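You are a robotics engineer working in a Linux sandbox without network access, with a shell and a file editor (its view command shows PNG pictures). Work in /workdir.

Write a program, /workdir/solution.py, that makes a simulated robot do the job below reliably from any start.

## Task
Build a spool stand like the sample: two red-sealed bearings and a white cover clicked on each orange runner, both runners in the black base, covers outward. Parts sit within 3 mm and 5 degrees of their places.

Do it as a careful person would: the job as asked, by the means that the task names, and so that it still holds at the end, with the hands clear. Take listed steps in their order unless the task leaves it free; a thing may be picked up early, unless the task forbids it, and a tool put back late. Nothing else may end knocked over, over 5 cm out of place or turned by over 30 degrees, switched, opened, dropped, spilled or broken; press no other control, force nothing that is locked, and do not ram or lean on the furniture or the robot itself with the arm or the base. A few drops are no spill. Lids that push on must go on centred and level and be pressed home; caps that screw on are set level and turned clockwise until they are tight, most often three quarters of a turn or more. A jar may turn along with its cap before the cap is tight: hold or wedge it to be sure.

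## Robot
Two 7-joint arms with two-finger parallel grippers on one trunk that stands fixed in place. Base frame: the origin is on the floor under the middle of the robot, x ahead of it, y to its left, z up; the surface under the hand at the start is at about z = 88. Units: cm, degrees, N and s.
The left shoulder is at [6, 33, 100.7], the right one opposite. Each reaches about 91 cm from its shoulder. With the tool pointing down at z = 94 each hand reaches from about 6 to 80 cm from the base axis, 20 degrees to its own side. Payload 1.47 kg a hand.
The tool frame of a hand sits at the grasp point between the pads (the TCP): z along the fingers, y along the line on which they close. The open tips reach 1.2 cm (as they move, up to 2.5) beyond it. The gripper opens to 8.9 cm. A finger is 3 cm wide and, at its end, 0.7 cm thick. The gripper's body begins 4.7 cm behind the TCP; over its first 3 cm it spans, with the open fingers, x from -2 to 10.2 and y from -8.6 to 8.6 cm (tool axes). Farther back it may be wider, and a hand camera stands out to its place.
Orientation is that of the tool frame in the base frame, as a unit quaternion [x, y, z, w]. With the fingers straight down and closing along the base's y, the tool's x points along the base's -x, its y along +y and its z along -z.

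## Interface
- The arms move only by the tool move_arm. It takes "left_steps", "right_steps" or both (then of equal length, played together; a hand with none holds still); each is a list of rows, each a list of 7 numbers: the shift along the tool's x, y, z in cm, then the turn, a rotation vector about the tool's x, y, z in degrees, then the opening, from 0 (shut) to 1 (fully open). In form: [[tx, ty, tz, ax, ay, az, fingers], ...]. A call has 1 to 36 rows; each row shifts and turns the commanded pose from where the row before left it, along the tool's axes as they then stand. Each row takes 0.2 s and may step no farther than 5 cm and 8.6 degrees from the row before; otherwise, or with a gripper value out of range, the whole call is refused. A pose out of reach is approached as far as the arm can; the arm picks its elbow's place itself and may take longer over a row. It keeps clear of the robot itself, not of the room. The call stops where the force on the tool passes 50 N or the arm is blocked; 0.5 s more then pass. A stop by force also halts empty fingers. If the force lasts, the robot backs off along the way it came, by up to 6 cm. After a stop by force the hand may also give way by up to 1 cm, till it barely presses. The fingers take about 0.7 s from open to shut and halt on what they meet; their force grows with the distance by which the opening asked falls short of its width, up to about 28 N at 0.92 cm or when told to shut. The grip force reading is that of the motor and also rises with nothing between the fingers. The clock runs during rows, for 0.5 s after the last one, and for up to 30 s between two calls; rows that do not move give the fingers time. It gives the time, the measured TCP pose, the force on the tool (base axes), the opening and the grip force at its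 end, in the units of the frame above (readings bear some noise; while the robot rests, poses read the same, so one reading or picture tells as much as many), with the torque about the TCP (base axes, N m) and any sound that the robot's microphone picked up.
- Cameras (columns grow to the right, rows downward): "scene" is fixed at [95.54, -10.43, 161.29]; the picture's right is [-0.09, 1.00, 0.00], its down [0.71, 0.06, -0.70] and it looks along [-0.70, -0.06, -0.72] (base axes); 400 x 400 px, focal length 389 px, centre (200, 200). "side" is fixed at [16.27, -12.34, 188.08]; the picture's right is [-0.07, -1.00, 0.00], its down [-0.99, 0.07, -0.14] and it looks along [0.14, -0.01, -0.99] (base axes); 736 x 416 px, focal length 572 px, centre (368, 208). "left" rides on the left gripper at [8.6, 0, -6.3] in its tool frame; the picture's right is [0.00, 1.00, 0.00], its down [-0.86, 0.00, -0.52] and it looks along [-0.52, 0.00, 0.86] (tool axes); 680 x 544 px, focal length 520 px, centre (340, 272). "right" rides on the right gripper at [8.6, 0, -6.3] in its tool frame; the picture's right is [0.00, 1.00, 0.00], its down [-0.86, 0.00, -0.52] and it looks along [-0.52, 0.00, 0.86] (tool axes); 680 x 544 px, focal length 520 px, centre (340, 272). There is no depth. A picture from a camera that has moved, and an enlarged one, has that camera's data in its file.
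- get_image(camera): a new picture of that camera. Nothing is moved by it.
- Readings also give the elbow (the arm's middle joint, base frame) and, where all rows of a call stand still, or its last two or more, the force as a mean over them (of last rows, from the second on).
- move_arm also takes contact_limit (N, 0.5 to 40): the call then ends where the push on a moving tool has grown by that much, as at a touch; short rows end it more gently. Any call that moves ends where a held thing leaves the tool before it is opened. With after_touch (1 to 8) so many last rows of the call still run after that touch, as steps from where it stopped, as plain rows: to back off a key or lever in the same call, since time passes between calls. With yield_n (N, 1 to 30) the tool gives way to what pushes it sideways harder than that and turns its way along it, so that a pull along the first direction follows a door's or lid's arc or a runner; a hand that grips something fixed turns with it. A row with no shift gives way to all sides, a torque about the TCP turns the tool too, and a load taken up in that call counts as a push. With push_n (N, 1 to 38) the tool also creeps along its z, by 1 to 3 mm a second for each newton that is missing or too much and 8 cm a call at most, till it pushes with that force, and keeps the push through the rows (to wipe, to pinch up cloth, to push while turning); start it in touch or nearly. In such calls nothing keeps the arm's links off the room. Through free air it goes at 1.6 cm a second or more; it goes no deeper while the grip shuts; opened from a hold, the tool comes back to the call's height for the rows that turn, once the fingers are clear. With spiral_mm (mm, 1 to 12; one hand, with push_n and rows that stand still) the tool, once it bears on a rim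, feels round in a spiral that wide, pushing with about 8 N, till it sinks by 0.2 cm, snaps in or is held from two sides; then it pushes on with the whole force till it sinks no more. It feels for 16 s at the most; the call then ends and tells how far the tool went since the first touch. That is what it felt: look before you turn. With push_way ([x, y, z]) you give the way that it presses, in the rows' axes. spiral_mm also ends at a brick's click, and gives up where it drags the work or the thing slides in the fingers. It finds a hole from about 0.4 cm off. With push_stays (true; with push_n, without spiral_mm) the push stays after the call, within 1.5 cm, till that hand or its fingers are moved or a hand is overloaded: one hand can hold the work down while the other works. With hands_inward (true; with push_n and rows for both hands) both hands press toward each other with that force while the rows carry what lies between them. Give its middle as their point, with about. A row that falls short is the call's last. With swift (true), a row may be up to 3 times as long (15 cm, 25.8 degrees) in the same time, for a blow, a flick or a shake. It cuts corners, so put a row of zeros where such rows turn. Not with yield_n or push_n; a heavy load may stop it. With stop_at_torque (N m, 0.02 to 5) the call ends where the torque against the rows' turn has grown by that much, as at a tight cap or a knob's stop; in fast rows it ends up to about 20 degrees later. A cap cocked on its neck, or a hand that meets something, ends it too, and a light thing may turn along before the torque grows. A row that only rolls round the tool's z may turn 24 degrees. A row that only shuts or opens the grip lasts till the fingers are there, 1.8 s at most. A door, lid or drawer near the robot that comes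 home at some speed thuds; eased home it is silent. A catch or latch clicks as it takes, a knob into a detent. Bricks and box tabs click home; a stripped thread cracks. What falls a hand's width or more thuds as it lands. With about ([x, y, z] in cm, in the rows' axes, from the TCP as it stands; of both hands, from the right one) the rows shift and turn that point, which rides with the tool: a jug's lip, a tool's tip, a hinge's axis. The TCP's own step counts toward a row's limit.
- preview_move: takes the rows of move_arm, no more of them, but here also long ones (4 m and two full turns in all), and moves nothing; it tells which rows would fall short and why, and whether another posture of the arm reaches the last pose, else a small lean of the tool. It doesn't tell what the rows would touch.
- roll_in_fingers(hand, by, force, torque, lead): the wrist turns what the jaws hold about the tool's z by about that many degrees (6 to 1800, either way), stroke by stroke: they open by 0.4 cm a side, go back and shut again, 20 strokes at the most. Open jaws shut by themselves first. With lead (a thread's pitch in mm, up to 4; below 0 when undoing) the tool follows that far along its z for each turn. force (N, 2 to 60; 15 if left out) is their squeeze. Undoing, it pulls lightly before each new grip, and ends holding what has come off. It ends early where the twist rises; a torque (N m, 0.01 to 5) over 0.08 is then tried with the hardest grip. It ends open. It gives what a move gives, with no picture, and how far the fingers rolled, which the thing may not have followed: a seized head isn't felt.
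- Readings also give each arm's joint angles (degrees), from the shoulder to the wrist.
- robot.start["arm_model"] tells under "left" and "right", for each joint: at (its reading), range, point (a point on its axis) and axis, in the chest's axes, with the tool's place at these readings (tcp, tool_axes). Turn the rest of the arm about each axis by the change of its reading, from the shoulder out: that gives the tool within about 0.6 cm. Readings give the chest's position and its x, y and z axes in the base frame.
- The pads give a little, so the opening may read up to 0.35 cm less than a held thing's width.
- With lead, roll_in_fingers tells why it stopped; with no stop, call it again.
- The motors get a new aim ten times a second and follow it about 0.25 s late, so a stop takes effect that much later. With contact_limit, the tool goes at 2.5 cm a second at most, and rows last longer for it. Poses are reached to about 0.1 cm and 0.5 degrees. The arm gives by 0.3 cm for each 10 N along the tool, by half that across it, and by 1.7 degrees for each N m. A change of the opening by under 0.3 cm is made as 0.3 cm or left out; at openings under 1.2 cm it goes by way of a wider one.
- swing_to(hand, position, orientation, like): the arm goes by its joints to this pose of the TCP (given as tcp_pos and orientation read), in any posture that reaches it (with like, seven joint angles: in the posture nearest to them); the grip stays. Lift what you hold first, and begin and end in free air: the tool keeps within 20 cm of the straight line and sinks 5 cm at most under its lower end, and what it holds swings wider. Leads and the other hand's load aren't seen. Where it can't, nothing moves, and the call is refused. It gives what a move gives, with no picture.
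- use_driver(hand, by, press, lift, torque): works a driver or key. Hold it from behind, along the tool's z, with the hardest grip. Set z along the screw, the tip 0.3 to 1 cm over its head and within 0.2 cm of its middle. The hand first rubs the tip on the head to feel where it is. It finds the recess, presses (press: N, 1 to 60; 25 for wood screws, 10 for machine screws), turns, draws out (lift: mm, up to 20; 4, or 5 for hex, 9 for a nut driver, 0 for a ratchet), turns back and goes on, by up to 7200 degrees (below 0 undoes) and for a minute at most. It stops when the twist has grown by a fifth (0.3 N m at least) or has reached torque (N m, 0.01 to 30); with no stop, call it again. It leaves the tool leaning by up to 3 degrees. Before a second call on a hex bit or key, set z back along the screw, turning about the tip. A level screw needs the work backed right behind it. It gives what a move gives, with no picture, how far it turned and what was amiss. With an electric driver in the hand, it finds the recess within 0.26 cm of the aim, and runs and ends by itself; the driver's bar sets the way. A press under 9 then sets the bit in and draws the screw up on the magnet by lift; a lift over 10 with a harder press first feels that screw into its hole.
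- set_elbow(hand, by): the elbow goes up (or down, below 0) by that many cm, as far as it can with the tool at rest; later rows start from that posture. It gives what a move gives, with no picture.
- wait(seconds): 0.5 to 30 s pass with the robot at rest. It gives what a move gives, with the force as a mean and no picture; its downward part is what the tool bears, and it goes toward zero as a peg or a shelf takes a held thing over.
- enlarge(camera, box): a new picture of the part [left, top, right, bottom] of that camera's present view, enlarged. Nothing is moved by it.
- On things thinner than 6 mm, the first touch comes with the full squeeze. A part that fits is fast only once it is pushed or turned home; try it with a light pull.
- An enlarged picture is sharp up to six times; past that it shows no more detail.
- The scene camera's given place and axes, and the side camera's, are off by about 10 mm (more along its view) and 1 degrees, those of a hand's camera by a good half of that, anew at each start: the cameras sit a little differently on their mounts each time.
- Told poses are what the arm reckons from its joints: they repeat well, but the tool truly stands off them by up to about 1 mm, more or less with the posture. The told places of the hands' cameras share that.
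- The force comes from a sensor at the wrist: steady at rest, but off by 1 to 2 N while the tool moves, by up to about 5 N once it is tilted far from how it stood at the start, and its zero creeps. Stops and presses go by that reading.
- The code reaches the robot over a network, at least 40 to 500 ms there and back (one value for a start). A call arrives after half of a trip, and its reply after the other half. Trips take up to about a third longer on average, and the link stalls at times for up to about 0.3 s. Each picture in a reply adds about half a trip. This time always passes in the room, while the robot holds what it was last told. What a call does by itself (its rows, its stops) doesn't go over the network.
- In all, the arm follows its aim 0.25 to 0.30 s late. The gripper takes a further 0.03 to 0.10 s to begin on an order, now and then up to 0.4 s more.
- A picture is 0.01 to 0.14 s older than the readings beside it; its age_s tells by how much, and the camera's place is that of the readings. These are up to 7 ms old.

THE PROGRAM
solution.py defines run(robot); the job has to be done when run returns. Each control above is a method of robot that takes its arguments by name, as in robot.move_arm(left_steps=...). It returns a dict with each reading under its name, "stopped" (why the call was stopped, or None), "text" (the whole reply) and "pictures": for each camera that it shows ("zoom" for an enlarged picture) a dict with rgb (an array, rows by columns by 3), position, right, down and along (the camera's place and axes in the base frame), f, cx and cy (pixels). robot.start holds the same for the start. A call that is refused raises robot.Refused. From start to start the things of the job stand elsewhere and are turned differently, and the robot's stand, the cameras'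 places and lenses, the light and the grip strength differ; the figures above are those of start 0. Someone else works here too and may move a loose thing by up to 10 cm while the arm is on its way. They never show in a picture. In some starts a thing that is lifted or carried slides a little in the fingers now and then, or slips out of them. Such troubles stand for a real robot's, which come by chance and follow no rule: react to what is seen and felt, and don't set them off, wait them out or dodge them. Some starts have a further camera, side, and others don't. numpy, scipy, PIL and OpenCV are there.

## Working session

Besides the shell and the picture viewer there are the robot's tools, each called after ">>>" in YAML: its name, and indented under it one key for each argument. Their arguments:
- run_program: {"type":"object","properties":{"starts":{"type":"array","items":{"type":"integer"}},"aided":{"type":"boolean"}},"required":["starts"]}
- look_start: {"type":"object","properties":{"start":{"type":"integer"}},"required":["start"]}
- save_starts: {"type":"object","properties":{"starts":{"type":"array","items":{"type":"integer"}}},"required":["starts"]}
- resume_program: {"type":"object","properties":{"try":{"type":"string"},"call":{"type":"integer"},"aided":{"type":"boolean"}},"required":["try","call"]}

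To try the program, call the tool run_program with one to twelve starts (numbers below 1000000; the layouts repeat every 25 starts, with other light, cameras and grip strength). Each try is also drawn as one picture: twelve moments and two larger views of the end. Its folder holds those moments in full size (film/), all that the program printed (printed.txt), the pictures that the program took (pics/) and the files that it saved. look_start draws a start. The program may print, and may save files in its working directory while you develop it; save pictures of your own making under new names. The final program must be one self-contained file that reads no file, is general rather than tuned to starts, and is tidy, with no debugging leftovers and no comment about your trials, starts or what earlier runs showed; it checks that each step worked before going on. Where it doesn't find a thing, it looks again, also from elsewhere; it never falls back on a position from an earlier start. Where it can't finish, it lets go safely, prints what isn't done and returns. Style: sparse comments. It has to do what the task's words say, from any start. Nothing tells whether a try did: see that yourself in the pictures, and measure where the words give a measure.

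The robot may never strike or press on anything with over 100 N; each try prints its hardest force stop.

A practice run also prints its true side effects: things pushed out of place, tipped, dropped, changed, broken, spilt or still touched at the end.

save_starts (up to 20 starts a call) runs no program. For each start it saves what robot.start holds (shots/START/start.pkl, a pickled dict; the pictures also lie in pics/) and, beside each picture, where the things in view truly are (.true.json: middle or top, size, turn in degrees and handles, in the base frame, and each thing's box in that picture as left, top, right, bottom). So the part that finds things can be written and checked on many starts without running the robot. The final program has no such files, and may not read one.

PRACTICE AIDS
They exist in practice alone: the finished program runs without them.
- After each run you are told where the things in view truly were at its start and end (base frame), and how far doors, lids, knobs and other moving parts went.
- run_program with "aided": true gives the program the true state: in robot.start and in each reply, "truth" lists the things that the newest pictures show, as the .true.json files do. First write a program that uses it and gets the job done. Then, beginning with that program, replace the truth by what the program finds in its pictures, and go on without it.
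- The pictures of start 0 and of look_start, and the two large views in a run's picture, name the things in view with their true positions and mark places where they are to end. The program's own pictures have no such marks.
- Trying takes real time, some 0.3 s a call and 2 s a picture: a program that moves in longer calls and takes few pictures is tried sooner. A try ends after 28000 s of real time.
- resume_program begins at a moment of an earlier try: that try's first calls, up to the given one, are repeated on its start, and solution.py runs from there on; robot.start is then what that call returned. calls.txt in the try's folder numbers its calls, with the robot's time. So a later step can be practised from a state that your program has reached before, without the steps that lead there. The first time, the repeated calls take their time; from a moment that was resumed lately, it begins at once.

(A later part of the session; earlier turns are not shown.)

```bash
cd /workdir && cat src/a_geom.py src/d_table.py
```

```text
"""Builds a spool stand: bearings and a cover on each runner, both runners upright in the base.

Units are cm, degrees and N. Poses are 4 x 4 matrices in the robot's base frame.
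"""
import contextlib
import copy
import functools
import itertools

import cv2
import numpy as np
from scipy import ndimage
from scipy.optimize import least_squares
from scipy.spatial import ConvexHull
from scipy.spatial.distance import cdist
from scipy.spatial.transform import Rotation

inv = np.linalg.inv
norm = np.linalg.norm


class Trouble(Exception):
    """A step did not work."""


class Hindered(Trouble):
    """A hand could not do as it was told."""


# ---------------------------------------------------------------- poses

def frame(rotation=np.eye(3), origin=(0, 0, 0)):
    pose = np.eye(4)
    pose[:3, :3], pose[:3, 3] = rotation, origin
    return pose


def shift(x=0.0, y=0.0, z=0.0):
    return frame(origin=(x, y, z))


def twist(vector):
    """Pose from a shift and a rotation vector."""
    return frame(cv2.Rodrigues(np.radians(np.asarray(vector[3:], float)))[0], vector[:3])


def turn(x=0.0, y=0.0, z=0.0):
    return twist((0, 0, 0, x, y, z))


def rotvec(pose):
    return Rotation.from_matrix(pose[:3, :3]).as_rotvec(degrees=True)


def apply(pose, points):
    return np.asarray(points, float) @ pose[:3, :3].T + pose[:3, 3]


def raised(pose, by):
    return shift(z=by) @ pose


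def heading(vector):
    return np.degrees(np.arctan2(vector[1], vector[0]))


def wrap(angle):
    return (angle + 180) % 360 - 180


def angle_between(a, b):
    return np.degrees(np.arctan2(norm(np.cross(a, b)), np.dot(a, b)))


DOWN = turn(y=180)
UP = np.array([0.0, 0.0, 1.0])
TABLE = 88.0


# ---------------------------------------------------------------- shapes of the parts
# Runner and cover: x along the part, y from the edge that meets the base, z out of the lower face.

PLATE, WIDTH, TONGUE, PEG_TOP, COVER_SEAT, RIB = 0.8, 3.68, 1.15, 2.2, 1.6, 0.3
AXLES, MIDDLE_PEG = ((-4.215, 2.95), (4.215, 2.95)), (0.0, 1.1)
BEARING_RADIUS, BEARING_HEIGHT, BEARING_SEAT = 1.1, 0.7, 0.85
BASE_HEIGHT, SLOT_OFFSET = 1.5, 1.35
THICKNESS = COVER_SEAT + PLATE + RIB
ON_PEG_AND_TONGUE = 142


def circle(centre, radius, count=24):
    angles = np.arange(count) * 2 * np.pi / count
    return np.asarray(centre) + radius * np.c_[np.cos(angles), np.sin(angles)]


def rectangle(x0, x1, y0, y1):
    return np.array([(x0, y0), (x1, y0), (x1, y1), (x0, y1)], float)


def level(outline, z):
    return np.c_[outline, np.full(len(outline), z)]


def prism(outline, z0, z1):
    return np.vstack([level(outline, z0), level(outline, z1)])


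class Shape:
    """Convex solids, and closed curves on their faces, each with its colour."""

    def __init__(self, solids, marks=()):
        self.solids, self.marks = list(solids), list(marks)
        self.points = np.vstack([points for _, points in self.solids])
        self.centre = (self.points.min(0) + self.points.max(0)) / 2

    def at(self, pose):
        return Shape([(colour, apply(pose, points)) for colour, points in self.solids],
                     [(colour, apply(pose, points), pose[:3, :3] @ face, side)
                      for colour, points, face, side in self.marks])

    def lowest(self, pose):
        return apply(pose, self.points)[:, 2].min()

    def laid(self, pose, table, roll=0):
        """The pose set down on the table, with this roll about its length; with None, tilted as it is."""
        lying = frame(pose[:3, :3]) if roll is None else turn(z=heading(pose[:3, 0])) @ turn(x=roll)
        x, y, _ = apply(pose, self.centre) - apply(lying, self.centre)
        return shift(x, y, table - self.lowest(lying)) @ lying

    def plain(self):
        return Shape(('steel', points) for _, points in self.solids)

    def __add__(self, other):
        return Shape(self.solids + other.solids, self.marks + other.marks)


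def plate_outline():
    half = np.array([(5.6, 0), (5.6, 2.25), (5.42, 2.99), (4.9, 3.5), (4.43, WIDTH)])
    return np.vstack([half, half[::-1] * (-1, 1)])


def creases(outline, z0, z1):
    return [('crease', level(outline, z1), UP, 1), ('crease', level(outline, z0), -UP, 1)]


def runner_shape():
    tongue = np.vstack([prism(rectangle(-2.5, 2.5, 0.15 - TONGUE, 0.3), 0, PLATE),
                        prism(rectangle(-2.35, 2.35, -TONGUE, 0), 0.15, PLATE - 0.15)])
    pegs = [np.vstack([prism(circle(at, 0.38), PLATE, PEG_TOP - 0.12), level(circle(at, 0.3), PEG_TOP)])
            for at in (*AXLES, MIDDLE_PEG)]
    block = prism(rectangle(-2.58, 2.58, 0.2, 1.98), PLATE, COVER_SEAT)
    return Shape([('orange', points) for points in (prism(plate_outline(), 0, PLATE), tongue, block, *pegs)],
                 creases(plate_outline(), 0, PLATE))


def cover_shape():
    rib = prism(rectangle(-2.3, 2.3, 2.0, 2.3), PLATE, PLATE + RIB)
    holes = [('hole', level(circle(at, 0.4), z), face, 1)
             for at in (*AXLES, MIDDLE_PEG) for z, face in ((PLATE, UP), (0, -UP))]
    return Shape([('white', prism(plate_outline(), 0, PLATE)), ('white', rib)],
                 holes + creases(plate_outline(), 0, PLATE))


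def bearing_shape():
    seals = [('red', level(circle((0, 0), radius, 48), z), face, side)
             for radius, side in ((0.915, 1), (0.595, -1)) for z, face in ((BEARING_HEIGHT, UP), (0, -UP))]
    return Shape([('steel', prism(circle((0, 0), BEARING_RADIUS), 0, BEARING_HEIGHT))], seals)


def base_shape():
    corners = np.vstack([circle(at, 0.6, 16) for at in rectangle(-5.6, 5.6, -3.4, 3.4)])
    slots = [level(rectangle(-2.53, 2.53, y - 0.42, y + 0.42), BASE_HEIGHT) for y in (-SLOT_OFFSET, SLOT_OFFSET)]
    return Shape([('black', prism(corners, 0, BASE_HEIGHT))], [('hole', slot, UP, 1) for slot in slots])


SHAPES = {'runner': runner_shape(), 'cover': cover_shape(), 'bearing': bearing_shape(), 'base': base_shape()}


class Part:
    """A loose part, with whatever has been mounted on it."""

    def __init__(self, kind, pose=None):
        self.kind, self.pose = kind, pose
        self.mounted = {}
        self.fastened = self.lost = self.fallen = self.elusive = self.dragged = False
        self.search = 0.25 if kind == 'bearing' else 1.0

    @property
    def shape(self):
        """After a fall, loose bearings may be gone, so their seals are not looked for."""
        unsure = self.fallen and not self.fastened
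        return sum(((part.shape.plain() if unsure and part.kind == 'bearing' else part.shape).at(SEATS[seat])
                    for seat, part in self.mounted.items()), SHAPES[self.kind])

    @property
    def centre(self):
        return apply(self.pose, SHAPES[self.kind].centre)

    @property
    def outline(self):
        return footprint(apply(self.pose, self.shape.points), 0.5)

    @property
    def rests(self):
        """The ways in which it may lie."""
        if self.kind in ('bearing', 'base') or not self.fallen:
            return [np.eye(4)]
        tilted = [ON_PEG_AND_TONGUE] if self.kind == 'runner' and not self.fastened else []
        return [turn(x=angle) for angle in (0, 180, 90, -90, *tilted)]

    @property
    def askew(self):
        """Whether it stands on edge or rests on something else."""
        upright = self.pose[2, 2]
        flat = self.shape.laid(self.pose, TABLE, 0 if upright > 0 else 180)
        lift = (self.centre - apply(flat, SHAPES[self.kind].centre))[2]
        return self.fallen and (-0.97 < upright < 0.993 or lift > 0.28)

    @property
    def pieces(self):
        """The part itself and what is mounted on it, each with its pose."""
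        return [(self, self.pose)] + [(item, self.pose @ SEATS[seat]) for seat, item in self.mounted.items()]

    def fall(self):
        self.lost = self.fallen = True
        self.pose = shift(*self.centre[:2], TABLE) @ turn(z=heading(self.pose[:3, 0]))

    def settle(self, table):
        """Takes it to rest on the table; face down it may lie tilted, on the rib."""
        self.fallen = self.pose[2, 2] < 0
        self.pose = self.shape.laid(self.pose, table, None if self.fallen else 0)

    def limited(self, freedom):
        """A bearing's turn about its own axis does not show."""
        return np.array(freedom) * (1, 1, 1, 1, 1, self.kind != 'bearing')

    @property
    def colours(self):
        own = {'runner': 'orange', 'cover': 'bright', 'bearing': 'red', 'base': 'black'}[self.kind]
        return (own, 'bright') if 'cover' in self.mounted else (own,)


SEATS = {
    'axle 1': shift(*AXLES[0], BEARING_SEAT),
    'axle 2': shift(*AXLES[1], BEARING_SEAT),
    'cover': shift(z=COVER_SEAT),
    'slot 1': shift(0, PLATE / 2 - SLOT_OFFSET, BASE_HEIGHT) @ turn(x=90),
    'slot 2': turn(z=180) @ shift(0, PLATE / 2 - SLOT_OFFSET, BASE_HEIGHT) @ turn(x=90),
}


def tip_reach(opening):
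    """How far the finger tips stand beyond the TCP; the fingers swing on 5.5 cm links."""
    return np.sqrt(5.5 ** 2 - (opening / 2 - 0.9) ** 2) - 3.0


def finger_shape(opening):
    inner, tip = opening / 2, tip_reach(opening)
    return Shape(('steel', prism(rectangle(-1.6, 1.6, side * inner, side * (inner + thick)), -4.0, end))
                 for side in (-1, 1) for thick, end in ((0.75, tip), (1.4, tip - 1.8)))


# ---------------------------------------------------------------- room on the table

@functools.lru_cache(maxsize=64)
def hand_points(opening):
    """Points on the underside of the hand (tool frame), and the room that each should have around it."""
    inner, tip = opening / 2, tip_reach(opening)
    fingers = [(x, side * (inner + out), z) for side in (-1, 1) for x in np.linspace(-1.5, 1.5, 5)
               for out, z in ((0.1, tip), (0.7, tip), (1.3, tip - 1.9), (1.6, tip - 4.5))]
    body = [(x, y, z) for x in (-2.5, 2.5) for y in np.linspace(-inner - 4.4, inner + 4.4, 7) for z in (-4.5, -8)]
    camera = [(x, y, z) for x in (5, 8, 10.8) for y in (-3, 0, 3) for z in (-4.6, -8)]
    wrist = [(x, y, z) for x, y in circle((0, 0), 6.5, 10) for z in (-11, -16, -22)]
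    points = np.array(fingers + body + camera + wrist)
    return points, np.arange(len(points)) >= len(fingers)


def footprint(points, spacing):
    """Points along the outline that these points have from above."""
    hull = cv2.convexHull(np.float32(points[:, :2]))[:, 0]
    return along_curve(hull, hull, spacing)[0]


class Floorplan:
    """Heights over the table top. Space counts as free only where wood has been seen through it."""

    CORNER, CELL, CELLS, TALL = np.array([5.0, -70.0]), 0.25, (420, 520), 12

    def __init__(self):
        self.coarse = np.full((self.CELLS[0] // 4, self.CELLS[1] // 4), self.TALL, np.float32)
        self.edge = None

    def height(self, point):
        cell = np.floor(point[:2] - self.CORNER).astype(int)
        return self.coarse[tuple(np.clip(cell, 0, np.array(self.coarse.shape) - 1))]

    def carve(self, view, shapes, table):
        def disc(radius):
            return cv2.getStructuringElement(cv2.MORPH_ELLIPSE, (2 * radius + 1,) * 2)

        free = np.uint8((view.likeness['wood'] > 0.5) & view.lit)
        free = cv2.morphologyEx(free, cv2.MORPH_OPEN, disc(4))
        for shape in shapes:
            free |= cv2.dilate(np.uint8(view.mask(shape)), disc(5))
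        free = cv2.erode(cv2.dilate(free, disc(6)), disc(9))
        spots = self.CORNER + np.indices(self.coarse.shape).reshape(2, -1).T + 0.5
        for height in range(self.TALL):
            pixels = view.project(level(spots, table + height))
            seen = (view.inside(pixels, 3) & (view.sample(free, pixels) > 0)).reshape(self.coarse.shape)
            self.coarse[seen] = np.minimum(self.coarse[seen], height)
        wood = ndimage.binary_opening(self.coarse == 0, np.ones((3, 9)))
        if wood.any():
            self.edge = self.CORNER[0] + np.percentile(wood.argmax(0)[wood.any(0)], 25)


class Relief:
    """The floor plan with these shapes standing on it."""

    def __init__(self, plan, shapes):
        self.plan = plan
        self.heights = np.kron(plan.coarse, np.ones((4, 4), np.float32))
        x, y = np.indices(plan.CELLS) * plan.CELL + plan.CORNER[:, None, None]
        self.heights[(self.heights == plan.TALL) & ((x > plan.edge + 40) | (abs(y) > 46))] = 40
        front = int((plan.edge + 2 - plan.CORNER[0]) / plan.CELL)
        self.heights[:front] = 0
        for _, points in sorted((solid for shape in shapes for solid in shape.solids), key=lambda s: s[1][:, 2].max()):
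            outline = np.int32(np.column_stack(self.cells(points))[:, ::-1])
            cv2.fillConvexPoly(self.heights, cv2.convexHull(outline.copy()), float(points[:, 2].max() - TABLE))
        self.widened = [cv2.dilate(self.heights, cv2.getStructuringElement(cv2.MORPH_ELLIPSE, (size, size)))
                        for size in (1, 3, 7, 11, 27)]
        bare = self.heights == 0
        bare[:front] = False
        self.distances = ndimage.distance_transform_edt(bare) * plan.CELL

    def cells(self, points):
        cells = np.floor((np.asarray(points)[..., :2] - self.plan.CORNER) / self.plan.CELL).astype(int)
        return tuple(np.moveaxis(np.clip(cells, 0, np.array(self.plan.CELLS) - 1), -1, 0))

    def room(self, points):
        """Distance from each point to the nearest thing or to the table's edge."""
        return self.distances[self.cells(points)]

    def buried(self, points, widening, above=0.0):
        heights = self.widened[widening][self.cells(points)]
        return (points[:, 2] - TABLE < heights + above) & ((heights > 0) | (points[:, 2] < TABLE - 0.3))

    def crowding(self, tool, opening):
        """0 where the hand has ample room, above 10 where it may touch something."""
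        points, bulky = hand_points(opening)
        points = apply(tool, points)
        fingers, body = points[~bulky], points[bulky]
        hits = np.count_nonzero(self.buried(points, 0)) + np.count_nonzero(body[:, 2] < TABLE + 1)
        return ((10 + hits if hits else 0) + 2 * self.buried(fingers, 1).any() + 0.5 * self.buried(fingers, 2).any()
                + 2 * self.buried(body, 3, 0.5).any() + 0.7 * self.buried(body, 4, 0.5).any())

    def passable(self, way, opening, carried):
        points = np.vstack([hand_points(opening)[0], carried])
        return not self.buried(np.vstack([apply(tool, points) for tool in way]), 2, 0.8).any()

    def free_poses(self, part, gap, yaws):
        """Poses at which the part, resting as it does now, keeps this gap to everything else."""
        centre = shift(*-part.centre[:2]) @ part.pose
        outline = footprint(apply(centre, part.shape.points), 1.2)
        outline = level(np.vstack([outline, outline / 2]), 0)
        spots = np.argwhere(self.distances[::8, ::8] > gap) * 8 * self.plan.CELL + self.plan.CORNER
        for yaw in yaws:
            fits = self.room(spots[:, None] + apply(turn(z=yaw), outline)[:, :2]).min(1) > gap
            turned = turn(z=yaw) @ centre
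            yield from (shift(*spot) @ turned for spot in spots[fits])


# ---------------------------------------------------------------- grips

FINGER_GAP = 0.04


class Grip:
    """A way to take a resting part: `tool` is the hand's pose in the part's frame."""

    def __init__(self, part, spot, yaw, width, lean=0, cost=0.0):
        self.width, self.lean, self.cost = width, lean, cost + abs(lean) / 12
        self.opening = min(width + 1.1, FULL_OPENING)
        # Leaning fingers meet the part near their lower corner.
        along = 1.3 * np.clip(lean / 20, -1, 1)
        rise = (1.5 - abs(along)) * np.sin(np.radians(abs(lean))) - 0.08 * bool(lean)
        self.tool = (inv(part.pose) @ shift(*spot) @ shift(z=rise) @ turn(z=yaw) @ DOWN @ turn(y=lean)
                     @ shift(along, 0, -tip_reach(width)))


def grips_across(part, places, leans):
    """Grips across a long part, at these distances from its middle."""
    yaw, floor = heading(part.pose[:3, 0]), part.shape.lowest(part.pose)
    floor = max(floor, TABLE) if part.askew else floor
    flat = shift(*part.pose[:2, 3], floor) @ turn(z=yaw)
    solids = [points for _, points in part.shape.at(inv(flat) @ part.pose).solids]
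    depths = (5.2,) if part.kind == 'base' else (2.6, 2.0, 1.4) if part.askew else (2.6,)
    for x, depth in itertools.product(places, depths):
        between = np.vstack([s for s in solids if s[:, 0].min() < x + 1.4 and s[:, 0].max() > x - 1.4])
        low, high = between.min(0), between.max(0)
        spot = apply(flat, (x, (low[1] + high[1]) / 2, max(FINGER_GAP, high[2] - depth)))
        for flip, lean in itertools.product((0, 180), leans):
            yield Grip(part, spot, yaw + flip, high[1] - low[1], lean, abs(x) / 4 + depths[0] - depth)


def grips_for(part, leans=(0,)):
    if part.kind == 'bearing':
        spot = part.centre + (0, 0, FINGER_GAP - BEARING_HEIGHT / 2)
        return [Grip(part, spot, yaw, 2 * BEARING_RADIUS, lean) for yaw in range(0, 360, 15) for lean in leans]
    places = (0, -1, 1) if part.kind == 'runner' else (0, -1.2, 1.2, -2.6, 2.6)
    grips = list(grips_across(part, (*places, -4.2, 4.2) if part.askew else places, leans))
    if part.kind == 'runner' and not part.mounted and part.pose[2, 2] > 0.99:
        block = apply(part.pose, (0, 1.0, PLATE + 0.12))
        grips += [Grip(part, block, heading(part.pose[:3, 1]) + flip, 5.16, lean, 1.0)
                  for flip in (0, 180) for lean in leans]
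    return grips


def end_grips(part):
    return list(grips_across(part, (-4.2, 4.2), (0,)))


def edge_grip(x, flip, thickness=THICKNESS):
    """The hand's pose on a runner or cover, from its upper edge and across its thickness."""
    return shift(x, 3.6 if thickness > PLATE else 4.85, thickness / 2) @ turn(x=90) @ turn(z=flip)


def cheapest(options, enough=np.inf, most=500):
    """The option of least cost. Each is (first estimate, function giving what comes on top, choice)."""
    best, least = None, enough
    for estimate, rest, choice in sorted(options, key=lambda option: option[0])[:most]:
        if estimate >= least:
            break
        cost = estimate + rest()
        if cost < least:
            best, least = choice, cost
    return best, least
```

```bash
cd /workdir && cat src/c_arm.py src/z_dev.py; cat build.sh
```

```text
# ---------------------------------------------------------------- the arms

FULL_OPENING = 8.9
ELBOW_HOUSING = 12.0
MOST_OVERHANG = 2.0
CROSSING = 25.5  # how far a hand may go to the side where the other one is parked


class Chain:
    """Kinematics of one arm, for postures with the elbow up."""

    def __init__(self, start, side):
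        model = start['arm_model'][side]
        chest = frame(np.transpose(start['chest axes']), start['chest position'])
        self.at, self.range = np.array(model['at']), np.array(model['range'])
        self.points, self.axes = apply(chest, model['point']), np.array(model['axis']) @ chest[:3, :3].T
        self.tool = chest @ frame(np.transpose(model['tool_axes']), model['tcp'])
        self.shoulder = self.points[0]
        self.roll_sense = np.sign(self.axes[6] @ self.tool[:3, 2])
        self.span = norm(self.points[3] - self.shoulder) + norm(self.points[4] - self.points[3])
        wrist = apply(inv(self.tool), self.points[5])
        self.wrist_back, self.wrist_side = -wrist[2], norm(wrist[:2])

    def forward(self, joints):
        pose, points, axes = np.eye(4), [], []
        for angle, point, axis in zip(joints - self.at, self.points, self.axes):
            points.append(apply(pose, point))
            axes.append(pose[:3, :3] @ axis)
            rotation = cv2.Rodrigues(np.radians(angle) * axis)[0]
            pose = pose @ frame(rotation, point - rotation @ point)
        return pose @ self.tool, np.array(points), np.array(axes)

    def step(self, joints, goal, lean=None):
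        """The least change of the joints toward the goal; with lean, the elbow goes that far to the left."""
        pose, points, axes = self.forward(joints)
        miss = np.r_[goal[:3, 3] - pose[:3, 3], 30 * np.radians(rotvec(goal @ inv(pose)))]
        slopes = np.vstack([np.cross(axes, pose[:3, 3] - points).T, 30 * axes.T])
        if lean is not None:
            left = self.leftward(points)
            miss = np.r_[miss, lean - (points[3] - self.shoulder) @ left]
            slopes = np.vstack([slopes, np.cross(axes, points[3] - points) @ left * (np.arange(7) < 3)])
        change = np.degrees(slopes.T @ np.linalg.solve(slopes @ slopes.T + 0.5 * np.eye(len(miss)), miss))
        return joints + change * min(1, 20 / max(abs(change).max(), 1e-9)), norm(miss)

    def leftward(self, points):
        left = np.cross(UP, points[4] - self.shoulder)
        return left / norm(left)

    def solve(self, goal, lean=0):
        bearing = heading(goal[:3, 3] - self.wrist_back * goal[:3, 2] - self.shoulder)
        joints = np.array([bearing * self.axes[0, 2], 15, 0, 70, 0, 55, 0.0])
        joints[6] = self.roll_sense * lean_and_roll(inv(self.forward(joints)[0]) @ goal)[1]
        for leaning in np.linspace(0, lean, abs(lean) // 2 + 1):
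            for _ in range(40):
                joints, miss = self.step(joints, goal, leaning)
                if miss < 0.3:
                    break
            else:
                return None
        joints[6] = wrap(joints[6])
        return joints

    def follow(self, joints, way):
        """The postures in which the arm would pass these poses."""
        for goal in way:
            for _ in range(2):
                joints, _ = self.step(joints, goal)
            yield joints

    def overhang(self, joints):
        """How far the elbow's housing or the wrist sticks out beyond the robot's own width."""
        _, points, axes = self.forward(joints)
        outermost = np.vstack([points[3] - ELBOW_HOUSING * axes[3], points[4:]])
        return abs(outermost[:, 1]).max() - abs(self.shoulder[1]) - ELBOW_HOUSING - 1

    def lean(self, joints):
        points = self.forward(joints)[1]
        return (points[3] - self.shoulder) @ self.leftward(points)

    def awkwardness(self, joints):
        """Above 0 where the arm sticks out sideways, nears a joint's limit or nears the shoulder's dead point."""
        liveness = np.hypot(np.sin(np.radians(joints[1])), np.cos(np.radians(joints[2])))
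        return max(self.overhang(joints) - 0.3, (abs(self.lean(joints)) - 20) / 4, (abs(joints[2]) - 130) / 20,
                   (10 - self.margin(joints)) / 5, (0.4 - liveness) * 5, 0)

    def prospect(self, joints, way):
        """The cost of following the way from this posture, and how many of its poses are passed at ease."""
        awkwardness = [self.awkwardness(posture) for posture in self.follow(joints, way)]
        easy = next((count for count, value in enumerate(awkwardness) if value > 0), len(way))
        return max(awkwardness) + 5 * (1 - easy / len(way)), easy

    def margin(self, joints):
        """The least angle between a joint and its limit."""
        return (np.ptp(self.range, 1) / 2 - abs(joints - self.range.mean(1))).min()

    def slack(self, goal):
        """How far the arm is from being stretched."""
        shoulder = apply(inv(goal), self.shoulder)
        return self.span - np.hypot(norm(shoulder[:2]) - self.wrist_side, shoulder[2] + self.wrist_back)

    def strain(self, goal):
        """0 for an easy pose, about 1 near a limit of the arm, infinite beyond it."""
        slack, outward = self.slack(goal), goal[:3, 3] - self.shoulder
        if slack < 1 or norm(outward[:2]) < 20:
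            return np.inf
        roll = abs(wrap(heading(goal[:3, 0]) - heading(outward)))
        if goal[2, 2] > -0.995:
            joints = self.solve(goal)
            if joints is None or joints[5] < 18 or self.margin(joints) < 10 or self.overhang(joints) > 4:
                return np.inf
            roll = abs(joints[6])
        return ramp(slack, 3, 1) + ramp(roll, 110, 155) + roll / 900 if roll < 155 else np.inf


def lean_and_roll(step):
    """Splits a turn into the lean of the z axis (a rotation vector) and the roll about it."""
    axis = np.cross(UP, step[:3, 2])
    lean = axis / max(norm(axis), 1e-9) * angle_between(UP, step[:3, 2])
    return lean, heading((turn(*-lean) @ step)[:3, 0])


def straight_way(start, goal, pace, extra_roll=0):
    lean, roll = lean_and_roll(inv(start) @ goal)
    roll, way = roll + extra_roll, goal[:3, 3] - start[:3, 3]
    count = int(max(norm(way) / pace, np.hypot(norm(lean), roll) / 8)) + 1
    return [shift(*(t * way)) @ start @ turn(*(t * lean)) @ turn(z=t * roll) for t in np.linspace(0, 1, count + 1)]


def squared(hold, part, opening):
    """The hold once the pads have turned a tilted part flat, or on edge."""
    on_edge = part.kind != 'bearing' and opening < THICKNESS + 0.4
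    axis = hold[:3, 2] if on_edge else max(hold[:3, :2].T, key=lambda axis: abs(axis[1]))
    lean = np.cross(axis * np.sign(axis[1]), (0, 1, 0))
    rotation = cv2.Rodrigues(lean * np.arcsin(norm(lean)) / max(norm(lean), 1e-9))[0]
    centre = apply(hold, part.shape.centre)
    return frame(rotation, centre - rotation @ centre) @ hold


class Link:
    """The robot, and its latest readings."""

    def __init__(self, robot):
        self.robot, self.readings, self.snapped = robot, dict(robot.start), False

    def __call__(self, control, **arguments):
        try:
            reply = getattr(self.robot, control)(**arguments)
        except self.robot.Refused as refusal:
            raise Trouble(f'{control} was refused: {refusal}') from None
        self.readings.update(reply)
        self.snapped |= 'snap' in str(reply.get('heard'))
        return reply


class Arm:
    def __init__(self, link, side):
        self.link, self.side = link, side
        self.sign = 1 if side == 'left' else -1
        self.chain = Chain(link.readings, side)
        self.aim, self.asked_opening = self.pose, FULL_OPENING
        self.correction, self.wood, self.table = np.eye(4), None, TABLE
        self.load = self.hold = None
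        self.lens = link.readings['pictures'][side]
        self.mount = inv(self.pose) @ told_pose(self.lens)
        self.mishaps = []

    def read(self, name):
        return np.array(self.link.readings[f'{self.side}_{name}'], float)

    @property
    def pose(self):
        return frame(Rotation.from_quat(self.read('orientation')).as_matrix(), self.read('tcp_pos'))

    @property
    def opening(self):
        return float(self.read('grip_width'))

    @property
    def grips(self):
        return self.opening > self.asked_opening + 0.45

    @property
    def joints(self):
        return self.read('joint angles')

    @property
    def fingers(self):
        return finger_shape(self.opening).at(self.pose)

    def reaches(self, pose, spare=1.0):
        across = -self.sign * apply(pose, hand_points(4.0)[0])[:, 1]
        return self.chain.slack(pose) > spare and across.max() < CROSSING

    def fail(self, pose, reason):
        self.mishaps.append(pose)
        raise Hindered(f'the {self.side} hand {reason}')

    def wariness(self, pose):
        """A cost on poses like those at which something went wrong before, even with the fingers swapped."""
        turns = [inv(pose) @ mishap for mishap in self.mishaps if norm((pose - mishap)[:2, 3]) < 2]
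        return sum(1.0 * (norm(rotvec(step)) < 20) + 2.5 * (abs(step[1, 1]) > 0.94) for step in turns)

    def play(self, steps, **options):
        rows = [[*map(float, step), self.asked_opening / FULL_OPENING] for step in steps]
        for first in range(0, len(rows), 36):
            reply = self.link('move_arm', **{f'{self.side}_steps': rows[first:first + 36]}, **options)
            if reply['stopped']:
                break
        return reply

    def way_to(self, goal, pace=3.5, start=None):
        """Poses on a straight line, rolling the way that the last joint allows."""
        start = self.aim if start is None else start
        roll, joints = lean_and_roll(inv(start) @ goal)[1], self.chain.solve(goal)
        extra = 0
        if joints is not None and abs(roll) > 15:
            needed = self.chain.roll_sense * (joints[6] - self.joints[6])
            extra = 360 * round((needed - roll) / 360)
        return straight_way(start, goal, pace, extra)

    def keeps_in(self, goal):
        limit = max(MOST_OVERHANG, self.chain.overhang(self.joints) + 0.3)
        return all(self.chain.overhang(joints) < limit for joints in self.chain.follow(self.joints, self.way_to(goal)))

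    def move(self, goal, pace=3.5, settle=0, touch=None):
        """Goes to the goal; with touch, only until the push has grown by that many newtons."""
        if not self.keeps_in(goal):
            if self.sign * self.chain.lean(self.joints) > 0:
                self.link('set_elbow', hand=self.side, by=20)
            if not self.keeps_in(goal):
                self.fail(goal, 'has no room for its arm')
        way = self.way_to(goal, pace)
        steps = [np.r_[step[:3, 3], rotvec(step)] for step in (inv(a) @ b for a, b in zip(way, way[1:]))]
        reply = self.play(steps + [np.zeros(6)] * settle, **({'contact_limit': touch} if touch else {}))
        miss = inv(goal) @ self.pose
        if not reply['stopped'] and norm(self.read('wrist_force')) > 4:
            self.aim = goal
        elif reply['stopped'] or norm(miss[:3, 3]) > 0.25 or norm(rotvec(miss)) > 1.5:
            self.aim = self.pose
        else:
            self.aim = goal @ twist(0.6 * np.r_[miss[:3, 3], rotvec(miss)])
        self.check_load()
        if not touch and (reply['stopped'] or norm(miss[:3, 3]) > 2.5):
            self.fail(goal, 'fell short')
        return reply

    def prepare_for(self, way):
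        """Changes to a posture from which the way is easier to follow, if there is one."""
        now, _ = self.chain.prospect(self.joints, way)
        postures = [self.chain.solve(way[0], lean) for lean in (6, 0, 11, 16, -6)] if now else []
        costed = [(self.chain.prospect(joints, way)[0], joints) for joints in postures
                  if joints is not None and abs(joints[6] - self.joints[6]) < 150
                  and self.chain.overhang(joints) < MOST_OVERHANG]
        cost, joints = min(costed, key=lambda option: option[0], default=(np.inf, None))
        if cost < now - 0.25:
            self.swing(way[0], joints)

    def swing(self, pose, joints):
        try:
            reply = self.link('swing_to', hand=self.side, position=pose[:3, 3].tolist(), like=joints.tolist(),
                              orientation=Rotation.from_matrix(pose[:3, :3]).as_quat().tolist())
        except Trouble:
            return
        self.aim = self.pose
        self.check_load()
        if reply['stopped']:
            self.fail(pose, 'was stopped')

    def approach(self, goal, pace=0.5, settle=0):
        """Goes to a goal near other things, slowly enough to stop at a touch."""
        stopped = self.move(goal, pace, settle, touch=7)['stopped']
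        if norm((self.pose - goal)[:3, 3]) > (0.3 if stopped else 0.6):
            self.fail(goal, 'met something on its way' if stopped else 'fell short')

    def move_exactly(self, goal):
        for _ in range(3):
            self.move(goal, pace=1.5, settle=2)
            miss = inv(goal) @ self.pose
            if norm(miss[:2, 3]) < 0.06 and abs(miss[2, 3]) < 0.12 and norm(rotvec(miss)) < 0.5:
                return

    def press(self, pace):
        """Pushes along the fingers, harder and harder, until something snaps."""
        start = self.aim
        for force in (18, 28, 40):
            self.move(start @ shift(z=3.0), pace, touch=force)
            if self.link.snapped:
                return

    def back_off(self, distance):
        self.move(self.aim @ shift(z=-distance), pace=1.5)

    def set_opening(self, opening):
        opening = float(np.clip(opening, 0, FULL_OPENING))
        if abs(opening - self.asked_opening) > 0.05:
            self.asked_opening = opening
            self.play([np.zeros(6)])

    def take(self, part, hold, width):
        if part.askew:
            self.asked_opening = 0.0
            self.play([np.zeros(6)] * 8, yield_n=6)
            self.aim, hold = self.pose, inv(self.pose) @ part.pose
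        else:
            self.set_opening(width - 1.2)
        if not self.grips or self.opening > width + 0.35:
            self.set_opening(width + 1.0)
            self.fail(self.aim, f'missed a {part.kind}')
        self.load, self.hold = part, squared(hold, part, self.opening) if part.fallen else hold

    def check_load(self):
        part = self.load
        if part is None:
            return
        part.pose = self.pose @ self.hold
        if not self.grips:
            self.load = None
            part.fall()
            raise Trouble(f'a {part.kind} slipped out of the {self.side} hand')

    def release(self, gap=1.0):
        self.load = None
        self.set_opening(self.opening + gap)




# ---- development hooks
import pickle, time, sys, traceback
np.set_printoptions(suppress=True, precision=2, linewidth=200)
_log = open('log.txt', 'w'); _views = []; _fits = []; _print = print
def print(*a):
    _print(*a, file=_log, flush=True)
    if str(a[0]).startswith(('Setback', 'Not', 'Done')): _print(*a)
def _f(T): return f"({T[0,3]:.2f},{T[1,3]:.2f},{T[2,3]:.2f} y{heading(T[:3,0]):.1f} t{angle_between(T[:3,2],UP):.1f})"
def _d(a):
    if isinstance(a, Arm): return a.side[0].upper()
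    if isinstance(a, Part): return a.kind + _f(a.pose)
    if isinstance(a, Grip): return f'grip(w{a.width:.2f} lean{a.lean} x{a.tool[0,3]:.1f})'
    if isinstance(a, np.ndarray) and a.shape == (4, 4): return _f(a)
    return a if isinstance(a, str) else ''
_call = Link.__call__; _n = [0]; _over = [-99]; _chains = {}
def _c(self, control, **k):
    r = _call(self, control, **k); _n[0] += 1
    if control in ('move_arm', 'swing_to', 'set_elbow'):
        for h in ('left', 'right'):
            if h + '_steps' in k or k.get('hand') == h:
                ex = {a: v for a, v in r.items() if not a.startswith(('left', 'right', 'chest', 'stopped')) and a not in ('text', 'pictures', 'truth', 'time', 'stops so far')}
                st = r['stopped'] or ''
                st = 'TOUCH' if 'as much as was asked' in st else st[:130]
                T = frame(Rotation.from_quat(r[h+'_orientation']).as_matrix(), r[h+'_tcp_pos']); j = r[h+'_joint angles']
                _over[0] = max(_over[0], _chains[h].overhang(np.array(j)) if h == 'right' else -99)
                if any('leant' in a or 'touch' in a for a in ex): _print('LEANT', _n[0], ex)
                print(f"      #{_n[0]} {r['time']} {control[:5]} {h[0]} {_f(T)} F{r[h+'_wrist_force']} w{r[h+'_grip_width']} j7={j[6]:.0f} e{r[h+'_elbow'][1]:.0f},{r[h+'_elbow'][2]:.0f}", k.get('contact_limit', k.get('push_n', '')), st, ex or '')
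                if not r['stopped'] and any(w in r['text'] for w in ('short', 'commanded')): print('      TEXT', [l[:260] for l in r['text'].split('\n') if 'short' in l or 'commanded' in l or 'reach' in l])
    if 'truth' in r and r['truth'] and control in ('get_image',): _truth[0] = r['truth']
    return r
_truth = [None]
Link.__call__ = _c
def _wrap(cls, name):
    fn = getattr(cls, name)
    def w(self, *a, **k):
        print('>', name, *[_d(x) for x in a]); out = fn(self, *a, **k)
        if name in ('calibrate',): print('  cam', a[0].correction[:3, 3], rotvec(a[0].correction), 'table', round(a[0].table, 3))
        if name == 'take_stock': print('  edge', self.floor.edge, *[_d(p) for p in self.parts]); cv2.imwrite('floor.png', np.uint8(np.minimum(self.relief().heights * 16, 255))[::-1, ::-1])
        return out
    setattr(cls, name, w)
for _m in 'take_stock calibrate pick put_down drag search mount click_cover find put_aside hand_over place_base stand_up bring_near turn_over straighten free_ends slide_free'.split():
    if hasattr(Builder, _m): _wrap(Builder, _m)
_view = Workshop.view
def _v(self, arm, *a, **k):
    v = _view(self, arm, *a, **k); v.n = _n[0]; return v
Workshop.view = _v
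_best = best_fit
def best_fit(view, shape, guesses, *a, **k):
    fit = _best(view, shape, guesses, *a, **k); who = sys._getframe(1).f_code.co_name.replace('fitted', 'refit')
    if who != 'detect' and hasattr(view, 'n'):
        d = inv(guesses[0]) @ fit.pose
        print(f'    fit#{view.n} {who} {_f(fit.pose)} d{d[:3,3]}{rotvec(d)} s{fit.score:.2f} n{fit.count}')
        im = cv2.cvtColor(np.asarray(view.picture['rgb'], np.uint8), cv2.COLOR_RGB2BGR)
        for u in view.project(apply(fit.pose, visible_edges(view, shape, fit.pose)[0])): cv2.circle(im, tuple(int(x) for x in np.rint(u)), 1, (255, 0, 0), -1)
        if fit.count:
            for u in fit.targets: cv2.circle(im, tuple(int(x) for x in np.rint(u)), 1, (0, 255, 0), -1)
        cv2.imwrite(f'fit{view.n:04d}.jpg', im, [1, 88])
        _fits.append(dict(n=view.n, who=who, pic={**view.picture, 'rgb': cv2.imencode('.png', np.asarray(view.picture['rgb'], np.uint8))[1]}, pose=view.pose, wood=view.wood, blockers=(view.blockers.solids,), shape=(shape.solids, shape.marks), guesses=guesses, a=a, k=k, out=fit.pose))
    return fit
_restarted = restarted
def restarted(fit, distance, *a):
    out = _restarted(fit, distance, *a)
    if distance != 0.2 and out.score > fit.score + 0.05: print(f'    restart s{fit.score:.2f} -> s{out.score:.2f} {_f(out.pose)}')
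    return out
_sits = Builder.sits
def _s(self, view, holder, seat, item):
    out = _sits(self, view, holder, seat, item); print('    sits', seat, out, *_last); _last.clear(); return out
Builder.sits = _s
_last = []; _init = Fit.__init__
def _i(self, view, shape, guess, *a, **k):
    _init(self, view, shape, guess, *a, **k)
    if sys._getframe(1).f_code.co_name == 'sits':
        d = inv(guess) @ self.pose; _last.append(f's{self.score:.2f} n{self.count} d{apply(d, shape.centre) - shape.centre}{norm(rotvec(d)):.1f}')
Fit.__init__ = _i
def _judge(truth):
    T = truth['things'] if isinstance(truth, dict) else truth
    by = lambda n: [t for t in T if t['name'] == n]
    if not by('stand base'): return _print('JUDGE no base')
    b = by('stand base')[0]; B = inv(shift(*b['centre'][:2], 88) @ turn(z=b['yaw'])); out = []
    for n, want in (('runner', (0, 2.05, 2.77)), ('runner cover', (0, 3.1, 3.34)), ('red-sealed bearing', (4.215, 2.15, 4.45))):
        out.append([round(float(norm(abs(apply(B, t['centre'])) - want)), 2) for t in by(n)])
    _print('JUDGE', out)
import os
_start = int(os.getcwd().split('start')[-1]) if 'start' in os.getcwd() else 0
_rng = np.random.default_rng(_start); _held = {}
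_drops = {'fastened': 1 + _start % 9, 'cover': int(_rng.integers(1, 8)), 'bearing': int(_rng.integers(1, 14)), 'runner': int(_rng.integers(1, 5)), 'base': int(_rng.integers(1, 5))} if 1000 <= _start < 2000 else {}
_move = Arm.move
def _m(self, *a, **k):
    out = _move(self, *a, **k)
    if self.load:
        key = 'fastened' if self.load.fastened else self.load.kind
        _held[key] = _held.get(key, 0) + 1
        if _held[key] == _drops.get(key):
            print('FORCED', key, _d(self.load)); o = self.asked_opening
            self.set_opening(self.opening + 1.5); self.set_opening(o); self.check_load()
    return out
Arm.move = _m
_explore = Workshop.explore
def _e(self):
    _explore(self)
    if 3000 <= _start < 4000:
        part = min(self.all('runner' if _start % 2 else 'cover'), key=lambda p: norm(p.centre[:2] - (45, 0)))
        aside = self.put_aside
        def mirrored(arm):
            arm.hold = arm.hold @ shift(z=PLATE) @ turn(y=180); aside(arm)
        self.put_aside = mirrored
        for _ in range(3):
            try:
                if not part.lost: self.turn_over(part)
            except Trouble as t: print('Setback in flip', t)
        del self.put_aside
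        print('FORCED flip done')
Workshop.explore = _e
_run = run
def run(robot):
    _chains.update(right=Chain(robot.start, 'right'), left=Chain(robot.start, 'left'))
    try:
        _run(robot)
        r = robot.get_image(camera='scene')
        if 'truth' in r: _judge(r['truth'])
    except Exception: print('Not: crash', traceback.format_exc()[-330:])
    finally: pickle.dump(_fits[-60:], open('fits.pkl', 'wb')); _print('calls', _n[0], 'cpu', round(time.process_time()), 'overhang', round(_over[0], 1))
#!/bin/bash
cd /workdir
if [ "$1" = final ]; then cat src/[a-y]_*.py > solution.py; else cat src/[a-z]_*.py > solution.py; fi
python3 -m py_compile solution.py
```

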